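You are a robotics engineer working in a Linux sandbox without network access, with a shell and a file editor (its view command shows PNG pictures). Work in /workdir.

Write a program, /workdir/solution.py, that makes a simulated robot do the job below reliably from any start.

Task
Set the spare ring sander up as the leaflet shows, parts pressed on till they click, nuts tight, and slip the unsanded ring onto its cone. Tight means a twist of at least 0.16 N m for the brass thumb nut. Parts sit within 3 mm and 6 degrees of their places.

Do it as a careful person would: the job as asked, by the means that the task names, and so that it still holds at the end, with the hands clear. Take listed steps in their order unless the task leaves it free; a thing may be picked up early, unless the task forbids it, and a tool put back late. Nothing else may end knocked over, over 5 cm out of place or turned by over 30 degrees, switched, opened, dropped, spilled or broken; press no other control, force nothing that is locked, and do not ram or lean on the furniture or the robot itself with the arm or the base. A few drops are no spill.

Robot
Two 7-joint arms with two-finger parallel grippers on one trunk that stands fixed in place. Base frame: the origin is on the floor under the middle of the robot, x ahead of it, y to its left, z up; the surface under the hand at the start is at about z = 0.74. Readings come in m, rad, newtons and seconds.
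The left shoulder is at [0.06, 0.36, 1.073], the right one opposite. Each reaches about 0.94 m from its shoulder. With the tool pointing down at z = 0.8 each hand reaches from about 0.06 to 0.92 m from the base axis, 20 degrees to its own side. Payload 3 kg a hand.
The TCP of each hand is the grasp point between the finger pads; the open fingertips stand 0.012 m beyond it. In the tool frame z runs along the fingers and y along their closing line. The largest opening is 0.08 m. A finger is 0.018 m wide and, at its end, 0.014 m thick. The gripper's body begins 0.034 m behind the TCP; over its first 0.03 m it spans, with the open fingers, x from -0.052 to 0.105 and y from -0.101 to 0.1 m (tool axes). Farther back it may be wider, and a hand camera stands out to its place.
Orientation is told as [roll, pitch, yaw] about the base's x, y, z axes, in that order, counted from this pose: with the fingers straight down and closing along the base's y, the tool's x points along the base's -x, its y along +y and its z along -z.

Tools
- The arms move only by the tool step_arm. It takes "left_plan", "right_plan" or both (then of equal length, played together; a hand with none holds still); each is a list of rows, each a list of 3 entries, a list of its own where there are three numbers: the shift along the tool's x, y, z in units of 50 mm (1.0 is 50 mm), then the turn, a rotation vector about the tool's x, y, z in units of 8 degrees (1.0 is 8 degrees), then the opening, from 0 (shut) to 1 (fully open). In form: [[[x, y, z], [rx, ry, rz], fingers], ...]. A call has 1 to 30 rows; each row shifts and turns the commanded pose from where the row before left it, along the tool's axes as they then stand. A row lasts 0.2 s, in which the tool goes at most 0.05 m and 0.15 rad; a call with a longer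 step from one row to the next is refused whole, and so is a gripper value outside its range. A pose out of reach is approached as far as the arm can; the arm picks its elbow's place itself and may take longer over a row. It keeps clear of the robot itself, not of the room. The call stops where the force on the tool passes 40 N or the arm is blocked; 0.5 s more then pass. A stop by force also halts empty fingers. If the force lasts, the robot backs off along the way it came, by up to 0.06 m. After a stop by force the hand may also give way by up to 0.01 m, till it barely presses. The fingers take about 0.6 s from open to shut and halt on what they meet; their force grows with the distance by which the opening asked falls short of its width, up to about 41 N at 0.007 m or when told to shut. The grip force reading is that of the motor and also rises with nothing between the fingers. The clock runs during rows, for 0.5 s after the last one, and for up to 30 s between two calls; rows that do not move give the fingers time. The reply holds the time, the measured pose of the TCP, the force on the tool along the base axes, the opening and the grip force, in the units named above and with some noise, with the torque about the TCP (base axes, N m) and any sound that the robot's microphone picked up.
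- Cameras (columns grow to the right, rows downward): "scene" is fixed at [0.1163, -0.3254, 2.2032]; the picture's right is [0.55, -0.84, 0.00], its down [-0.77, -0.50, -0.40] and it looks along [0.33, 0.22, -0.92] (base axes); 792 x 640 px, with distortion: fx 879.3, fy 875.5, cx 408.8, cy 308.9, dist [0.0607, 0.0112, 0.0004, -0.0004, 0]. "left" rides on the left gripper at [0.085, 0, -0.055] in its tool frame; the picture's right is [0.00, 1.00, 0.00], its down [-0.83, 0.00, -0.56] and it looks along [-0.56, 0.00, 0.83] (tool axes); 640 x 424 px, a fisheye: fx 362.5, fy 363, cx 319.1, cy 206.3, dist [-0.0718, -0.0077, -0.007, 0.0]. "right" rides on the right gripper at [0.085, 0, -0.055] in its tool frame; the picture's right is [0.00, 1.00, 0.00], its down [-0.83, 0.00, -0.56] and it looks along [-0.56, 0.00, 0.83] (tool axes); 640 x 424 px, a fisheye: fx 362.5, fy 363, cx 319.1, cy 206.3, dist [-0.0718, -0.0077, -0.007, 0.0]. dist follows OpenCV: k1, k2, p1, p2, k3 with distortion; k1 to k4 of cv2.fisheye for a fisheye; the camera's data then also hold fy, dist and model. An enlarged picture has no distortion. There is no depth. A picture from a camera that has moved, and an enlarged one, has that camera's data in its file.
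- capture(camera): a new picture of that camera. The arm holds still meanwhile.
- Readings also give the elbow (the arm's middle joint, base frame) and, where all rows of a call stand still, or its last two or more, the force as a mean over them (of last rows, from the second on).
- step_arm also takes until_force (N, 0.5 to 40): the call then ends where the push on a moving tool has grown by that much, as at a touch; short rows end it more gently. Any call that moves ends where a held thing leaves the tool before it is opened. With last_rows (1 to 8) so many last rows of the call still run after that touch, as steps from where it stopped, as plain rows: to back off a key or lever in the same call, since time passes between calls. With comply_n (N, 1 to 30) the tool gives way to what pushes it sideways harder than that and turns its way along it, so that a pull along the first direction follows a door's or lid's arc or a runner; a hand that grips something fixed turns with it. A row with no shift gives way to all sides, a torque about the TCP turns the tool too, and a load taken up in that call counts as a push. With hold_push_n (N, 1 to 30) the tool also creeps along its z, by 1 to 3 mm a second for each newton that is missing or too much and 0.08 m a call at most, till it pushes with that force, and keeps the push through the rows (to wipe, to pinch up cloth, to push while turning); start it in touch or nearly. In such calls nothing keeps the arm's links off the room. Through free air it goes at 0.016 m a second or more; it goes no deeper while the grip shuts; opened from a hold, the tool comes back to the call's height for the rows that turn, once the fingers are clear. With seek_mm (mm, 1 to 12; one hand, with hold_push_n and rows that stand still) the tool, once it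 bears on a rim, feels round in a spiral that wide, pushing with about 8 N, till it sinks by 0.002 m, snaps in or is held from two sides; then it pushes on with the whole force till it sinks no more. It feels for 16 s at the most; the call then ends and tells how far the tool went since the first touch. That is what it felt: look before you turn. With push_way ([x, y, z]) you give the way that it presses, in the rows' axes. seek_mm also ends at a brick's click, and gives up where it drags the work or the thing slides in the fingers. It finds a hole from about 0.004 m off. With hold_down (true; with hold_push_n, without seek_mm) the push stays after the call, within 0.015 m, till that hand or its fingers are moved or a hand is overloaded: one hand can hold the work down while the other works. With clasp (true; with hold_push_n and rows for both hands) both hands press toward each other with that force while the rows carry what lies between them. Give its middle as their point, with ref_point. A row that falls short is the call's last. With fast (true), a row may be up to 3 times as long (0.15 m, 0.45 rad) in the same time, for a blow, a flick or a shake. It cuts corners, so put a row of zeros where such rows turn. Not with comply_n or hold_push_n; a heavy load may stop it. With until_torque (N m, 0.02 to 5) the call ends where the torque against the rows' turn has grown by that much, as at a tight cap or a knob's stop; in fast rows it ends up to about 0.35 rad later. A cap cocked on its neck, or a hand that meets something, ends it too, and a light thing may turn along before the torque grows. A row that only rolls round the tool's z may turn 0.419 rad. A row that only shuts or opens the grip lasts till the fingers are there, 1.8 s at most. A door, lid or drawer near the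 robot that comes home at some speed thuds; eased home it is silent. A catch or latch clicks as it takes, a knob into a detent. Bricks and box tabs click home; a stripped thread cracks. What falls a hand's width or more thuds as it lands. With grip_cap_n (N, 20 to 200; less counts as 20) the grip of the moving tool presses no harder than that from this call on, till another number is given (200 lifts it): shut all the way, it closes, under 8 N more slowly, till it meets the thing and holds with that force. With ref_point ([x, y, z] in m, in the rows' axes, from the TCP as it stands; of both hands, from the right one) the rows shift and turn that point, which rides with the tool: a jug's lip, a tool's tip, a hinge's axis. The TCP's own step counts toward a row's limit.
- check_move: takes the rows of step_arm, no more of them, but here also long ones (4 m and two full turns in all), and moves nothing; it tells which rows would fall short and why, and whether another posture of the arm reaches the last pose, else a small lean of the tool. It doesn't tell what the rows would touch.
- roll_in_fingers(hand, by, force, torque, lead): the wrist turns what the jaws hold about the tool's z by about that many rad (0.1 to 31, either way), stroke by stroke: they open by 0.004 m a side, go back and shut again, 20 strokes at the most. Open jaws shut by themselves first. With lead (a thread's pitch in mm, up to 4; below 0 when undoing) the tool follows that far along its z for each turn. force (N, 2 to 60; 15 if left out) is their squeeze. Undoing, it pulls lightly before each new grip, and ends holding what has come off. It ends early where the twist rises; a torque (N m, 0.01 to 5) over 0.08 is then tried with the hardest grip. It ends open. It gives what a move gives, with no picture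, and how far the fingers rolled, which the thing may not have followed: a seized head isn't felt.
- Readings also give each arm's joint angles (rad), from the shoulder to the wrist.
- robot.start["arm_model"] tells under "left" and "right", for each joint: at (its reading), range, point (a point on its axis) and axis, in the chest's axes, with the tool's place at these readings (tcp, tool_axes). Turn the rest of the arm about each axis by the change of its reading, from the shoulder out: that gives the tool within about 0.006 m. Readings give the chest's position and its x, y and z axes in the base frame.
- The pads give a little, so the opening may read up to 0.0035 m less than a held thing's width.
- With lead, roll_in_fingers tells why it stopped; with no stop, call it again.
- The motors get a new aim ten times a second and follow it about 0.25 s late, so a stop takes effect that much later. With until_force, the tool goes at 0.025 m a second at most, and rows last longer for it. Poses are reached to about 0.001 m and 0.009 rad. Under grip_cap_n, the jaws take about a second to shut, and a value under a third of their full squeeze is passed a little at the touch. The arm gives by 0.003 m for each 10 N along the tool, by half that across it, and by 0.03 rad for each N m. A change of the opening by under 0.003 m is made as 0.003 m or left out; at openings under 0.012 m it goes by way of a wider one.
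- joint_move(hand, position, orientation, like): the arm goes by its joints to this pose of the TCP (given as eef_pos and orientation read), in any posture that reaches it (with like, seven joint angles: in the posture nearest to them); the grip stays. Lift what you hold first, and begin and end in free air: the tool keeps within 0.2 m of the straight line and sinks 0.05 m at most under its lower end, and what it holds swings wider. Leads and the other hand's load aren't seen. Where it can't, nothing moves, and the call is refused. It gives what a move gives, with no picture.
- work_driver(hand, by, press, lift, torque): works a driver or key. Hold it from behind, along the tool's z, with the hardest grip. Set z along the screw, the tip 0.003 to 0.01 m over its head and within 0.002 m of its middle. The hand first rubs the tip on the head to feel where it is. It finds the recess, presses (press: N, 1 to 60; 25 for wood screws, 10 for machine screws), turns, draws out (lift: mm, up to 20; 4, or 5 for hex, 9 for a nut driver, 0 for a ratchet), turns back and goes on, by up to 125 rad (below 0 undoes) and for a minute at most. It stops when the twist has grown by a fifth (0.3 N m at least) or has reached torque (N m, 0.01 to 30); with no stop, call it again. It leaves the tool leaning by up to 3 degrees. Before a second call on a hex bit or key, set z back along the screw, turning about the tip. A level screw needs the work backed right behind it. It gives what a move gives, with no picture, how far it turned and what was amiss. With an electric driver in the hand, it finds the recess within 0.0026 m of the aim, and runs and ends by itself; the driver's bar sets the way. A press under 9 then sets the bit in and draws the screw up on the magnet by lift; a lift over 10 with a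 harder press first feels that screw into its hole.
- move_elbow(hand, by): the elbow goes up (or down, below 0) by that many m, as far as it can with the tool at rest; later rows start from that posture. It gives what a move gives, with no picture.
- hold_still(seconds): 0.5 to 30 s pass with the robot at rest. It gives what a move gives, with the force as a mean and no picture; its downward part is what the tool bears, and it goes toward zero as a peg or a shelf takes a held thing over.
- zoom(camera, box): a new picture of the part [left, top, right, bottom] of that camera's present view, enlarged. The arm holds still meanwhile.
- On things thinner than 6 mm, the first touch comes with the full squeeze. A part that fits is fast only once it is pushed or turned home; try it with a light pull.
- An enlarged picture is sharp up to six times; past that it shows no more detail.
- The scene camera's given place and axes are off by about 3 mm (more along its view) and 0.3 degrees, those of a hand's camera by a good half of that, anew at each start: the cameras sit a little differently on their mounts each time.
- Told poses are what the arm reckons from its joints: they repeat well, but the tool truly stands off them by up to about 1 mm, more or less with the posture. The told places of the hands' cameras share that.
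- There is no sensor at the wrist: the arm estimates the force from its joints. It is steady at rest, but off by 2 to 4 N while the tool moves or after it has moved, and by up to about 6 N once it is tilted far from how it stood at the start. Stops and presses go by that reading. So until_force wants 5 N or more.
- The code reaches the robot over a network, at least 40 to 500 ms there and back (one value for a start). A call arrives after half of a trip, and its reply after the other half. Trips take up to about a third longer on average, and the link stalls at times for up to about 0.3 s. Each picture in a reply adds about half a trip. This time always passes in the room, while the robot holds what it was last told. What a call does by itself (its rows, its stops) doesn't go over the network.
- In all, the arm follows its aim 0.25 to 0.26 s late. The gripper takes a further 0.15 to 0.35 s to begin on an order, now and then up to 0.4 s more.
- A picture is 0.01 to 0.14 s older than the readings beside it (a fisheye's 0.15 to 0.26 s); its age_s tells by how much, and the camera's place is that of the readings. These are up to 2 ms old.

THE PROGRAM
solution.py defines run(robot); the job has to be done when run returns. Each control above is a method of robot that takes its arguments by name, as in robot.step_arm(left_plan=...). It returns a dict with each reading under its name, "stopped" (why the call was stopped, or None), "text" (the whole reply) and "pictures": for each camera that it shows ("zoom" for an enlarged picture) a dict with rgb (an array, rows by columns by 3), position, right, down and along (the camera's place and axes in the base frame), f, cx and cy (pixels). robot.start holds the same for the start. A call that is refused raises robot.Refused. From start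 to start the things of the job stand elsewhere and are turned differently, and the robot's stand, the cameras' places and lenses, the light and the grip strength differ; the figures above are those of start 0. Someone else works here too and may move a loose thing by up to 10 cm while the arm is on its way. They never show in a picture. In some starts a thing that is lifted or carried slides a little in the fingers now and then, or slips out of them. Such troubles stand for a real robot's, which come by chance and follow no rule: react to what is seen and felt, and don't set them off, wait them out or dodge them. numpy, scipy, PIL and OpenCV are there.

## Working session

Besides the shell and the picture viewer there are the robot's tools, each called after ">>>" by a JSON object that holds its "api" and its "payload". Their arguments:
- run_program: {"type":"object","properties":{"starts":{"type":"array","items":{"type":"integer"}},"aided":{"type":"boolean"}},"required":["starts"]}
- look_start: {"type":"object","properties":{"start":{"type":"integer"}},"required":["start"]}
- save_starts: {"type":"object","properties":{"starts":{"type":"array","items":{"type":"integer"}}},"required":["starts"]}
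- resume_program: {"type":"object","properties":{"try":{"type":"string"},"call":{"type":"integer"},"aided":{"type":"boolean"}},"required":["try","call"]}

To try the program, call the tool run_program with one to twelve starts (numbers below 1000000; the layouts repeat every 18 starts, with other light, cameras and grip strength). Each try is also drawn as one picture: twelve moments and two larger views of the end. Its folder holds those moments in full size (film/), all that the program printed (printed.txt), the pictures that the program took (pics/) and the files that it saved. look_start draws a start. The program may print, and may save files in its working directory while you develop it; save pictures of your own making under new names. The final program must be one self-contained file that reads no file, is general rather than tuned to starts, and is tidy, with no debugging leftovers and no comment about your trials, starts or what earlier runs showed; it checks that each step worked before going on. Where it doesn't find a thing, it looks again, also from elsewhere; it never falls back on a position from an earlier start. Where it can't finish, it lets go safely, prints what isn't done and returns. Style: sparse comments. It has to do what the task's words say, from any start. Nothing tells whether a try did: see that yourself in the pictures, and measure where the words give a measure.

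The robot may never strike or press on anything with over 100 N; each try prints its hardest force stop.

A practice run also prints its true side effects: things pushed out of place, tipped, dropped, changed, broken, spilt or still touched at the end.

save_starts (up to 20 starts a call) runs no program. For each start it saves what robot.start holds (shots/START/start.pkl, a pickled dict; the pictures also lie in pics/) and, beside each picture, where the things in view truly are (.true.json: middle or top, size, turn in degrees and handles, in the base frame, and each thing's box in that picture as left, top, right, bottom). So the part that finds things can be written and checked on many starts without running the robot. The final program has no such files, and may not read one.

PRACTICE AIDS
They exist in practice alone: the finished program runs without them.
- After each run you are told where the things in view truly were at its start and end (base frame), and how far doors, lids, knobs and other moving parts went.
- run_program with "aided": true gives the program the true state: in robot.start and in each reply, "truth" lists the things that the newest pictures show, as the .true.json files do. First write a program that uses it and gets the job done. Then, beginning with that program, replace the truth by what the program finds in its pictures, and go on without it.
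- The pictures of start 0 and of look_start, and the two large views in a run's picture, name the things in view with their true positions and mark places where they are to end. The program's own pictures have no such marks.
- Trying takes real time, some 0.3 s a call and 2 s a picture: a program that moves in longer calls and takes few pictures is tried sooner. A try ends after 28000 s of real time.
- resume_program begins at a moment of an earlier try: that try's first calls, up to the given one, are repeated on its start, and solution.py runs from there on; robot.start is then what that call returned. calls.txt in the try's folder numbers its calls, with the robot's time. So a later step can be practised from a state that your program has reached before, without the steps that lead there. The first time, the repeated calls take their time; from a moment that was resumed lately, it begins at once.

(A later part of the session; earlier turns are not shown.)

```bash
cd /workdir; ls; wc -l src/*.py
```

```text
dev
pics
runs
shots
solution.py
src
src_013
start0
  201 src/a_core.py
  194 src/b_models.py
  222 src/c_vision.py
  203 src/d_arm.py
  357 src/e_plan.py
  454 src/f_job.py
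   40 src/z_dev.py
 1671 total
```

```bash
cd /workdir; cat src/a_core.py src/b_models.py
```

```text
"""Sets the spare ring sander up as its leaflet shows and slips the unsanded ring onto the cone."""
import itertools
from contextlib import suppress

import cv2
import numpy as np
from scipy.spatial.transform import Rotation

MM = 0.001
DEG = np.pi / 180
X, Y, Z = np.eye(3)
DOWN = np.diag([-1.0, 1.0, -1.0])
RANDOM = np.random.default_rng(0)


# ---------------------------------------------------------------- poses

def turn(vector):
    return Rotation.from_rotvec(np.array(vector, float)).as_matrix()


def turn_of(matrix):
    return Rotation.from_matrix(np.array(matrix[..., :3, :3])).as_rotvec()


def pose(point=(0, 0, 0), axes=np.eye(3)):
    point, axes = np.asarray(point, float), np.asarray(axes, float)
    out = np.zeros(np.broadcast_shapes(point.shape[:-1], axes.shape[:-2]) + (4, 4))
    out[..., :3, :3], out[..., :3, 3], out[..., 3, 3] = axes, point, 1
    return out


def shifted(frame, by):
    return pose(by) @ frame


def nudge(six):
    return pose(six[:3], turn(six[3:6]))


def apply(frame, points):
    return points @ np.swapaxes(frame[..., :3, :3], -1, -2) + frame[..., None, :3, 3]


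def unit(vector):
    return vector / (np.linalg.norm(vector, axis=-1, keepdims=True) + 1e-12)


def swing(start, end):
    """The shortest rotation vector that takes one direction to another."""
    axis = np.cross(start, end)
    return unit(axis) * np.arctan2(np.linalg.norm(axis, axis=-1), (start * end).sum(-1))[..., None]


inverse = np.linalg.inv
length = np.linalg.norm


# ---------------------------------------------------------------- shapes

class Shape:
    """A profile of (radius, height) corners, anticlockwise, swept round a core rectangle; all in mm.

    With no core it is a turned part. A corner's third number rounds it or, below 0, bevels it."""

    def __init__(self, corners, core=(0, 0), at=(0, 0, 0), axes=np.eye(3), seen=True):
        profile, self.sharp = [], []
        for k, (*corner, ease) in enumerate((*corner, 0)[:3] for corner in corners):
            back, on = (unit(np.subtract(corners[j][:2], corner)) for j in (k - 1, (k + 1) % len(corners)))
            for angle in np.linspace(0, np.pi / 2, 5 if ease > 0 else 2 if ease else 1):
                profile.append(corner + abs(ease) * (back * (1 - np.sin(angle)) + on * (1 - np.cos(angle))))
                self.sharp.append(ease <= 0)
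        self.profile, self.core = np.array(profile) * MM, np.array(core) * MM
        self.frame, self.seen = pose(np.array(at) * MM, axes), seen
        self.inner = self.profile[:, 0] <= -self.core.min()
        radius, (low, high) = self.profile[:, 0].max(), np.sort(self.profile[:, 1])[[0, -1]]
        middle = apply(self.frame, np.array([[0, 0, (low + high) / 2]]))[0]
        half = np.abs(axes) @ np.r_[self.core + radius, (high - low) / 2]
        self.low, self.high = middle - half, middle + half

    def distance(self, points):
        local = (points - self.frame[:3, 3]) @ self.frame[:3, :3]
        off = np.abs(local[..., :2]) - self.core
        radius = np.hypot(*np.moveaxis(np.maximum(off, 0), -1, 0)) + np.minimum(off.max(-1), 0)
        height = local[..., 2]
        nearest, inside = np.full(height.shape, np.inf), np.zeros(height.shape, bool)
        for k, (r, h) in enumerate(self.profile):
            if self.inner[k] and self.inner[k - 1]:
                continue
            dr, dh = self.profile[k - 1] - (r, h)
            a, b = radius - r, height - h
            along = np.clip((a * dr + b * dh) / (dr * dr + dh * dh), 0, 1)
            nearest = np.minimum(nearest, (a - along * dr) ** 2 + (b - along * dh) ** 2)
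            if dh:
                inside ^= ((b >= 0) != (b >= dh)) & (a < b * dr / dh)
        return np.where(inside, -1, 1) * np.sqrt(nearest)

    def outline(self, radius, step):
        """Points of the core's rim and their outward normals, about `step` apart at that radius."""
        bases, normals = [], []
        corners = self.core * [(1, 1), (-1, 1), (-1, -1), (1, -1)]
        for k in range(4):
            count = int(np.ceil(max(radius, 0) * np.pi / 2 / step))
            angle = (k + (np.arange(count) + 0.5) / max(count, 1)) * np.pi / 2
            side = corners[(k + 1) % 4] - corners[k]
            share = (np.arange(n := int(np.ceil(length(side) / step))) + 0.5) / max(n, 1)
            angle = np.r_[angle, np.full(n, (k + 1) * np.pi / 2)]
            bases.append(corners[k] + np.r_[np.zeros(count), share][:, None] * side)
            normals.append(np.c_[np.cos(angle), np.sin(angle)])
        return np.vstack(bases), np.vstack(normals)

    def skin(self, step):
        points = []
        for k in range(len(self.profile)):
            if not (self.inner[k] and self.inner[k - 1]):
                count = int(np.ceil(length(self.profile[k] - self.profile[k - 1]) / step))
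                for radius, height in np.linspace(self.profile[k], self.profile[k - 1], count, endpoint=False):
                    if radius >= 0 and radius + self.core.max() > 0:
                        bases, normals = self.outline(radius, step)
                        points.append(np.c_[bases + radius * normals, np.full(len(bases), height)])
        return apply(self.frame, np.vstack(points))

    def edges(self, eye, step):
        """Points and tangents of the creases, and of the contours seen from `eye`."""
        eye = (eye - self.frame[:3, 3]) @ self.frame[:3, :3]

        def facing(k, bases, normals):
            (r0, h0), (r1, h1) = self.profile[k - 1], self.profile[k % len(self.profile)]
            return (h1 - h0) * ((normals * (bases - eye[:2])).sum(1) + r0) - (r1 - r0) * (h0 - eye[2])

        found = []
        fine_bases, fine_normals = self.outline(0.02, 0.0012)
        for k in np.flatnonzero(~self.inner):
            (r0, h0), (r1, h1) = self.profile[k - 1], self.profile[k]
            bases, normals = self.outline(r1, step)
            keep = self.sharp[k] | (facing(k, bases, normals) * facing(k + 1, bases, normals) < 0)
            level = np.ones(keep.sum())
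            found.append((np.c_[(bases + r1 * normals)[keep], h1 * level],
                          np.c_[normals[keep, ::-1] * (-1, 1), 0 * level]))
            if not self.inner[k - 1]:
                side = facing(k, fine_bases, fine_normals)
                for i in np.flatnonzero(side * np.roll(side, 1) < 0):
                    share = side[i] / (side[i] - side[i - 1])
                    normal = unit(fine_normals[i] + share * (fine_normals[i - 1] - fine_normals[i]))
                    found.append(line(np.r_[fine_bases[i] + r0 * normal, h0],
                                      np.r_[fine_bases[i] + r1 * normal, h1], step))
        points, tangents = (np.vstack(each) for each in zip(*found))
        return apply(self.frame, points), tangents @ self.frame[:3, :3].T


class Lines:
    """Edges, as chains of points in mm, of something whose body is not modelled."""
    seen, low, high = True, np.full(3, np.inf), np.full(3, -np.inf)

    def __init__(self, *chains):
        self.chains = [np.array(chain, float) * MM for chain in chains]

    def skin(self, step):
        return np.zeros((0, 3))

    def edges(self, eye, step):
        found = [line(*ends, step) for chain in self.chains for ends in zip(chain, chain[1:])]
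        return tuple(np.vstack(each) for each in zip(*found))


def line(start, end, step):
    count = max(1, round(length(end - start) / step))
    share = (np.arange(count)[:, None] + 0.5) / count
    return start + share * (end - start), np.tile(unit(end - start), (count, 1))


def block(one, other, corner=0.0, top=0.0, bottom=0.0, **more):
    x, y, z = np.abs(np.subtract(one, other)) / 2
    return Shape([(-x - y, -z), (corner, -z, bottom), (corner, z, top), (-x - y, z)],
                 (x - corner, y - corner), np.add(one, other) / 2, **more)


def tube(radius, bore, width, bevel=0.6, bore_bevel=0.8):
    half = width / 2
    return Shape([(bore, -half, -bore_bevel), (radius, -half, -bevel), (radius, half, -bevel), (bore, half, -bore_bevel)])


def circle(middle, radius):
    return [np.add(middle, (radius * np.cos(angle), radius * np.sin(angle), 0)) for angle in np.arange(21) * 18 * DEG]


def skin(shapes, step):
    return np.vstack([shape.skin(step) for shape in shapes])


def distance(shapes, frame, points, within=0.03):
    """Distance of points from shapes that stand at `frame`; beyond `within` it is not worked out."""
    local = (points.reshape(-1, 3) - frame[:3, 3]) @ frame[:3, :3]
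    out = np.full(len(local), within)
    low, high = local.min(0, initial=np.inf) - within, local.max(0, initial=-np.inf) + within
    for shape in shapes:
        if (shape.low < high).all() and (shape.high > low).all():
            near = ((local > shape.low - within) & (local < shape.high + within)).all(1)
            if near.any():
                out[near] = np.minimum(out[near], shape.distance(local[near]))
    return out.reshape(points.shape[:-1])


# ---------------------------------------------------------------- the things

BOTH = (-1, 1)
ALONG_Y = turn(-X * np.pi / 2)
AXIS = dict(at=(0, 0, 88), axes=ALONG_Y)

# The motor's frame lies on the bench under its middle; the long shaft points along +y.
STUDS = [Shape([(0, 162), (2.95, 162), (2.95, 217, -0.8), (0, 217)], at=(0, 36.5 * s, 0)) for s in BOTH]
TOP = [block((-25, -57, 140), (25, 57, 162), 1, 1),
       Shape([(0, 162), (3, 162), (3, 168.4, 0.8), (0, 168.4, 0.8)], (13.5, 20.3)),
       *(block((-3, 7.5 * s, 161), (3, 12.6 * s, 162.2)) for s in BOTH), *STUDS]
HUBS = Shape([(0, -94.7), (26.4, -94.7, 1.5), (26.4, 94.7, 1.5), (0, 94.7)], **AXIS)
SHAFT = [HUBS, Shape([(0, 94.7), (11, 94.7), (11, 111), (5.96, 111), (5.96, 183, -2), (0, 183)], **AXIS)]
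STUB = [HUBS, Shape([(0, -121), (8, -121, -1.25), (8, -94.7), (0, -94.7)], **AXIS)]
BRACKETS = [block((64 * s, 73 * t - 195, 0), corner, 0.5, 0.5) for s in BOTH for t in BOTH
            for corner in ((58 * s, 52 * t - 195, 8), (39.5 * s, 79 * t - 195, 8))]
CASING = [Shape([(0, -88), (27, -88), (46, -81), (58, -70), (65, -55), (65, 55), (58, 70), (46, 81), (27, 88), (0, 88)],
                seen=False, **AXIS),
          *(Shape([(0, -69), (9, -69), (9, 69), (0, 69)], at=(51 * s, 0, 88 + 51 * t), axes=ALONG_Y, seen=False)
            for s in BOTH for t in BOTH),
          block((-55, -50, 0), (55, 50, 40), seen=False), block((-68.5, -26, 70), (-60, 26, 106), seen=False),
          block((-63.6, -58.2, 0), (63.6, 58.2, 8.4), 2, 2), block((55, -27, 62), (91.4, 27, 116), 3, 3)]
MOTOR = [*CASING, *TOP, *SHAFT, STUB[1], *BRACKETS]
RACK = [block((-212.5, -412, 0), (-137.5, 350, 8)),
        *(block((-175 - x, y - half, 8), (-175 + x, y + half, 14)) for x, y, half in (
            (22, 305, 14.5), (18, 245, 9.5), (21, 180, 11.5), (18, 120, 9.5), (16, 55, 11.5), (14.5, -27, 13),
            (12, -119, 4), (16.5, -192, 6), (12, -260, 4), (17, -325, 9), (14, -380, 10.5)))]
# The wall, and the end of the bench where another job stands.
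KEEP_OFF = [block((290, -900, 0), (400, 1200, 900)), block((-80, 555, 0), (90, 1200, 140)),
            block((80, 535, 0), (290, 1200, 275))]

# A leaflet's frame lies in the middle of its front foot.
LEAFLET = [block((54, -225, -40), (107, 225, 277), axes=turn(Y * 27 * DEG)), block((50, -225, 0), (300, 225, 90))]
LEAFLET_RIM = [Lines([(135, -210, 265), (0, -210, 0), (0, 210, 0), (135, 210, 265)])]

HAND = [block((22, -13, -80), (110, 13, -45)), block((-22, -101, -64), (22, 101, -34)),
        block((-32, -101, -107), (32, 101, -64)), block((-52, -16, -77), (-22, 16, -41)),
        block((-25, -88, -147), (25, 88, -110)), Shape([(0, -160), (44, -160), (44, -107), (0, -107)])]
PAD = [block((-9, 0, -5), (9, 14.5, 12))]
FINGER = [*PAD, block((-10.5, 10, -34), (10.5, 26, -20)),
          block((-10.5, 5.6, -22), (10.5, 19.6, -5), axes=turn(X * 31 * DEG))]


def finger_frames(gap):
    return [pose(Y * gap / 2), pose(-Y * gap / 2, turn(Z * np.pi))]


def pad_lines(gap):
    chains = [[(8.78, 2, 10.4), (8.78, 13.8, 10.4)], [(8.78, 2, -4.83), (8.78, 9, -4.83)],
              [(8.78, 9.47, 9.9), (8.78, 9.47, -4.3)], [(8.78, 14.35, 9.7), (8.78, 14.35, -4.1)],
              [(-8.78, 2, -4.83), (-8.78, 6.5, -4.83)]]
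    return [Lines(*((chain + Y * gap / MM / 2) * (1, s, 1) for chain in chains for s in BOTH))]


HAND_SKIN = np.r_[skin(HAND[:2], 11 * MM), skin(HAND[2:], 16 * MM)]
HAND_SKIN = HAND_SKIN[distance(HAND, np.eye(4), HAND_SKIN + Z * 0.5 * MM) > -0.1 * MM]
PAD_SKIN, FINGER_SKIN = skin(PAD, 4 * MM), skin(FINGER[1:], 8 * MM)
FINGER_ROOM = np.r_[np.full(len(PAD_SKIN), 1.0 * MM), np.full(len(FINGER_SKIN), 2 * MM)]
HAND_ROOM = np.r_[FINGER_ROOM, FINGER_ROOM, np.full(len(HAND_SKIN), 4 * MM)]
SPARE = 10 * MM
PAD_FACE = np.array([(x, 0, z) for x in np.linspace(-8, 8, 9) for z in np.linspace(-4, 10, 8)]) * MM
PAD_CORNERS = np.array([(9 * s * MM, 14 * t * MM, 12 * MM, 1) for s in BOTH for t in BOTH])
HAND_CORNERS = np.array([(x, y, shape.high[2], 1) for shape in HAND[:4]
                         for x in (shape.low[0], shape.high[0]) for y in (shape.low[1], shape.high[1])])


def hand_points(gap):
    return np.vstack([*(apply(frame, np.r_[PAD_SKIN, FINGER_SKIN]) for frame in finger_frames(gap)), HAND_SKIN])


# Colours against the bench's wood: log brightness, log red/green, log blue/green; then their spreads.
BLACK = (-0.15, -0.22, 0.18), (0.45, 0.08, 0.1)
GREY = (0.5, -0.19, 0.12), (0.3, 0.06, 0.07)
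STEEL = (0.7, -0.18, 0.12), (0.6, 0.09, 0.1)
WHITE = (0.88, -0.18, 0.1), (0.35, 0.07, 0.08)
RED = (-0.08, 0.33, 0.11), (0.5, 0.12, 0.12)
BRASS = (0.1, 0.0, -0.7), (0.9, 0.25, 0.3)
BLUE = (0.35, -0.38, 0.21), (0.4, 0.07, 0.08)
GREEN = (0.45, -0.28, 0.12), (0.45, 0.045, 0.06)

SPINS = [Z * angle * DEG for angle in range(0, 360, 15)]
HALF_TURNS = [Z * 0, Z * np.pi]
FLAT, ON_EDGE, ON_SIDE, UPSET = Z * 0, Y * np.pi / 2, X * np.pi / 2, X * np.pi


class Kind:
    """A sort of part. `holds` are (middle, closing axis, width) in mm, `twins` the turns that leave it alike,
    `rests` the turns in which it can lie, the handiest first; turned by `reverse` it fits as well; set down
    turned by `rocks`, it still comes to rest."""

    def __init__(self, name, shapes, colour, holds, twins=SPINS, rests=(ON_EDGE, FLAT), reverse=None, squeeze=200,
                 rocks=()):
        self.name, self.shapes, self.colour, self.reverse, self.squeeze = name, shapes, colour, reverse, squeeze
        self.rocks = turn([FLAT, *rocks])
        self.points = skin(shapes, 6 * MM)
        self.twins = pose(axes=turn(twins))
        self.round = twins is SPINS
        self.rests = turn(rests)
        found = []
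        for middle, closing, width in holds:
            level = np.c_[np.cross(closing, np.roll(closing, 1)), closing, np.roll(closing, 1)]
            axes = turn(np.arange(0, 360, 5)[:, None] * DEG * closing) @ level
            grips = np.vstack([pose((middle - axes @ (side, 0, depth)) * MM, axes)
                               for side in (0, 4, -4, 7, -7) for depth in (2.5, 6, 8.5, 10)])
            gaps = distance(shapes, np.eye(4), apply(grips, PAD_FACE + Y * width / 2 * MM), 2 * MM)
            touch = np.clip(1 - gaps / (1.5 * MM), 0, 1).mean(1)
            found.append((grips, np.full(len(grips), width * MM), touch))
        grips, widths, touch = (np.concatenate(each) for each in zip(*found))
        firm = touch > 0.35 * touch.max()
        self.grips, self.widths, self.costs = grips[firm], widths[firm], 3 * (1 - touch[firm] / touch.max()) ** 2

    def standing(self, axes, place):
        return pose(place - Z * (self.points @ axes[2]).min(), axes)

    def lying(self, frame, level):
        """The frame in which it comes to rest on the bench from this one."""
        ups = np.vstack([self.twins[:, :3, :3] @ rest[2] for rest in self.rests]) @ frame[:3, :3].T
        if self.round:
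            ups = np.array([rest[2, 2] * frame[:3, 2] + length(rest[2, :2]) * unit(Z - frame[2, 2] * frame[:3, 2])
                            for rest in self.rests])
        return self.standing(turn(swing(ups[ups[:, 2].argmax()], Z)) @ frame[:3, :3], np.r_[frame[:2, 3], level])

    def set_down(self, rest, place):
        """The frames in which it may be let go to lie in that rest, and their costs."""
        twins = turn(HALF_TURNS if self.round else [FLAT])
        options = [(self.standing(turn(Z * yaw * DEG) @ rest @ rock @ twin, place), 0.3 * (k > 0))
                   for k, rock in enumerate(self.rocks) for twin in twins for yaw in range(0, 360, 30)]
        return (np.array(each) for each in zip(*options))


def disc(name, colour, radius, *sizes):
    return Kind(name, [tube(radius, *sizes)], colour, [((0, 0, 0), Y, 2 * radius)], reverse=UPSET)


CAPACITOR = Kind('capacitor', [block((-13, -20, -16), (13, 20, 16), 1.5, 1.5, 1.5)], BLACK,
                 [(middle, closing * s, width) for s in BOTH for middle, closing, width in (
                     ((0, 0, 0), X, 26), ((0, 0, 7), X, 26), ((0, 0, 0), Z, 32), ((-5, 0, 0), Z, 32), ((0, 0, 0), Y, 40),
                     *(((6.5 * t, 0, 13 * u), Y, 40) for t in BOTH for u in BOTH),
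                     *(((0, 14 * t, 13), X, 26) for t in BOTH))],
                 [FLAT], (FLAT, ON_EDGE, -ON_EDGE, ON_SIDE, -ON_SIDE, UPSET), reverse=Z * np.pi,
                 rocks=[Y * 10 * DEG, Y * -10 * DEG])
COVER = Kind('capacitor cover',
             [Shape([(9.8, -21), (12.3, -21), (12.3, 21, 7), (-60, 21), (-60, 18.5), (9.8, 18.5)], (11.1, 41.7)),
              Lines(*(circle((0, 36.5 * s, 21), 3.7) for s in BOTH))], GREY,
             [((0, 0, height), X * s, 46.8) for s in BOTH for height in (6, -8)] + [((0, 0, 0), Z * s, 42) for s in BOTH],
             HALF_TURNS, (FLAT, ON_EDGE, -ON_EDGE, UPSET))
NUT = Kind('thumb nut', [Shape([(3.3, -8), (5.3, -8), (5.3, -1.3), (12, -1.3), (12, 8, -0.62), (3.3, 8, -0.85)])],
           BRASS, [((0, 0, 3), Y, 24)], rests=(FLAT, ON_EDGE / 2, ON_EDGE, UPSET))
FLANGE = disc('flange', STEEL, 16.95, 6.34, 10.05)
DRUM = disc('emery drum', RED, 26.9, 6.34, 20)
FELT = disc('felt wheel', WHITE, 23.94, 6.34, 14)
COLLAR = disc('locking collar', BLACK, 12.95, 6.22, 14)
PAN = Kind('dust pan',
           [Shape([(-120, -18), (11, -18, 5), (11, 18, 0.8), (8.2, 18, 0.8), (8.2, -15.5, 3), (-120, -15.5)], (44, 59))],
           BLUE, [(middle, closing * s, 2.8) for s in BOTH for t in BOTH
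                  for middle, closing in (((53.6 * t, 0, 8), X), ((0, 68.6 * t, 8), Y))], HALF_TURNS, [FLAT])
TAPER = Kind('steel taper',
             [Shape([(8, -67.5, -0.5), (11.6, -67.5, -0.5), (11.6, -45), (11.6, -37.5, 2), (1.55, 67.5), (0, 67.5),
                     (0, -43), (8, -43)])], STEEL, [((0, 0, height), Y, 23) for height in (-50, -44)], rests=[Y * 95 * DEG])
CONE = Kind('sandpaper cone',
            [Shape([(11.36, -55), (13, -55), (11.9, -42.4), (13.9, -42.4), (13.9, -37), (11.4, -37), (3.06, 55), (0, 55),
                    (0, 52), (1.6, 52)])], RED, [((0, 0, -42), Y, 27)], rests=[Y * 96.5 * DEG], squeeze=20)
CLAMP = disc('clamp ring', BRASS, 14.32, 11.53, 9, 0.6, 0.47)
RING = disc('unsanded ring', STEEL, 11.17, 9.66, 12.05, 0.33, 0.35)


class Seat:
    """Where a part goes, in the motor's frame and in mm: it enters along -`way` over the last `depth`, and a click
    fit stops `detent` short till it is pressed. `site` is what it is aimed at, `pocket` its place in the rack,
    `fork` the opening that bears on its back, `aside` the side from which it has to come."""

    def __init__(self, kind, middle, way, depth, site, pocket=None, detent=0, fork=None, aside=(0, 0, 0)):
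        self.kind, self.way, self.depth, self.site, self.detent = kind, way, depth * MM, site, detent * MM
        self.frame = pose(np.array(middle) * MM, turn(swing(Z, way)))
        self.pocket = pocket and pose(np.array((-175, *pocket)) * MM, self.frame[:3, :3])
        self.fork, self.aside = fork, np.array(aside) * MM


SEATS = [Seat(CAPACITOR, (0, 0, 178), Z, 6.3, TOP, detent=5, fork=0),
         Seat(COVER, (0, 0, 183), Z, 54.5, TOP),
         Seat(NUT, (0, 36.5, 218), Z, 7, STUDS),
         Seat(NUT, (0, -36.5, 218), Z, 7, STUDS),
         Seat(FLANGE, (0, 116, 88), Y, 72, SHAFT, (245, 24.8), fork=16),
         Seat(DRUM, (0, 131, 88), Y, 62, SHAFT, (305, 34.6), fork=16),
         Seat(FELT, (0, 148, 88), Y, 42, SHAFT, (180, 31.7), fork=16),
         Seat(FLANGE, (0, 160, 88), Y, 28, SHAFT, (120, 24.8), fork=16),
         Seat(COLLAR, (0, 174, 88), Y, 16, SHAFT, (55, 21), detent=1.5, fork=14),
         Seat(PAN, (0, -195, 18), Z, 8.3, BRACKETS, aside=(0, -16, 0)),
         Seat(TAPER, (0, -166, 88), -Y, 22.3, STUB, (-77.5, 19.6), detent=2, fork=0),
         Seat(CONE, (0, -189, 88), -Y, 99.5, STUB, (-230, 21), detent=1.5, fork=0),
         Seat(CLAMP, (0, -156.5, 88), -Y, 92, STUB, (-325, 22), detent=2, fork=24),
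         Seat(RING, (0, -176.5, 88), -Y, 73.5, STUB, (-380, 19), fork=20)]
```

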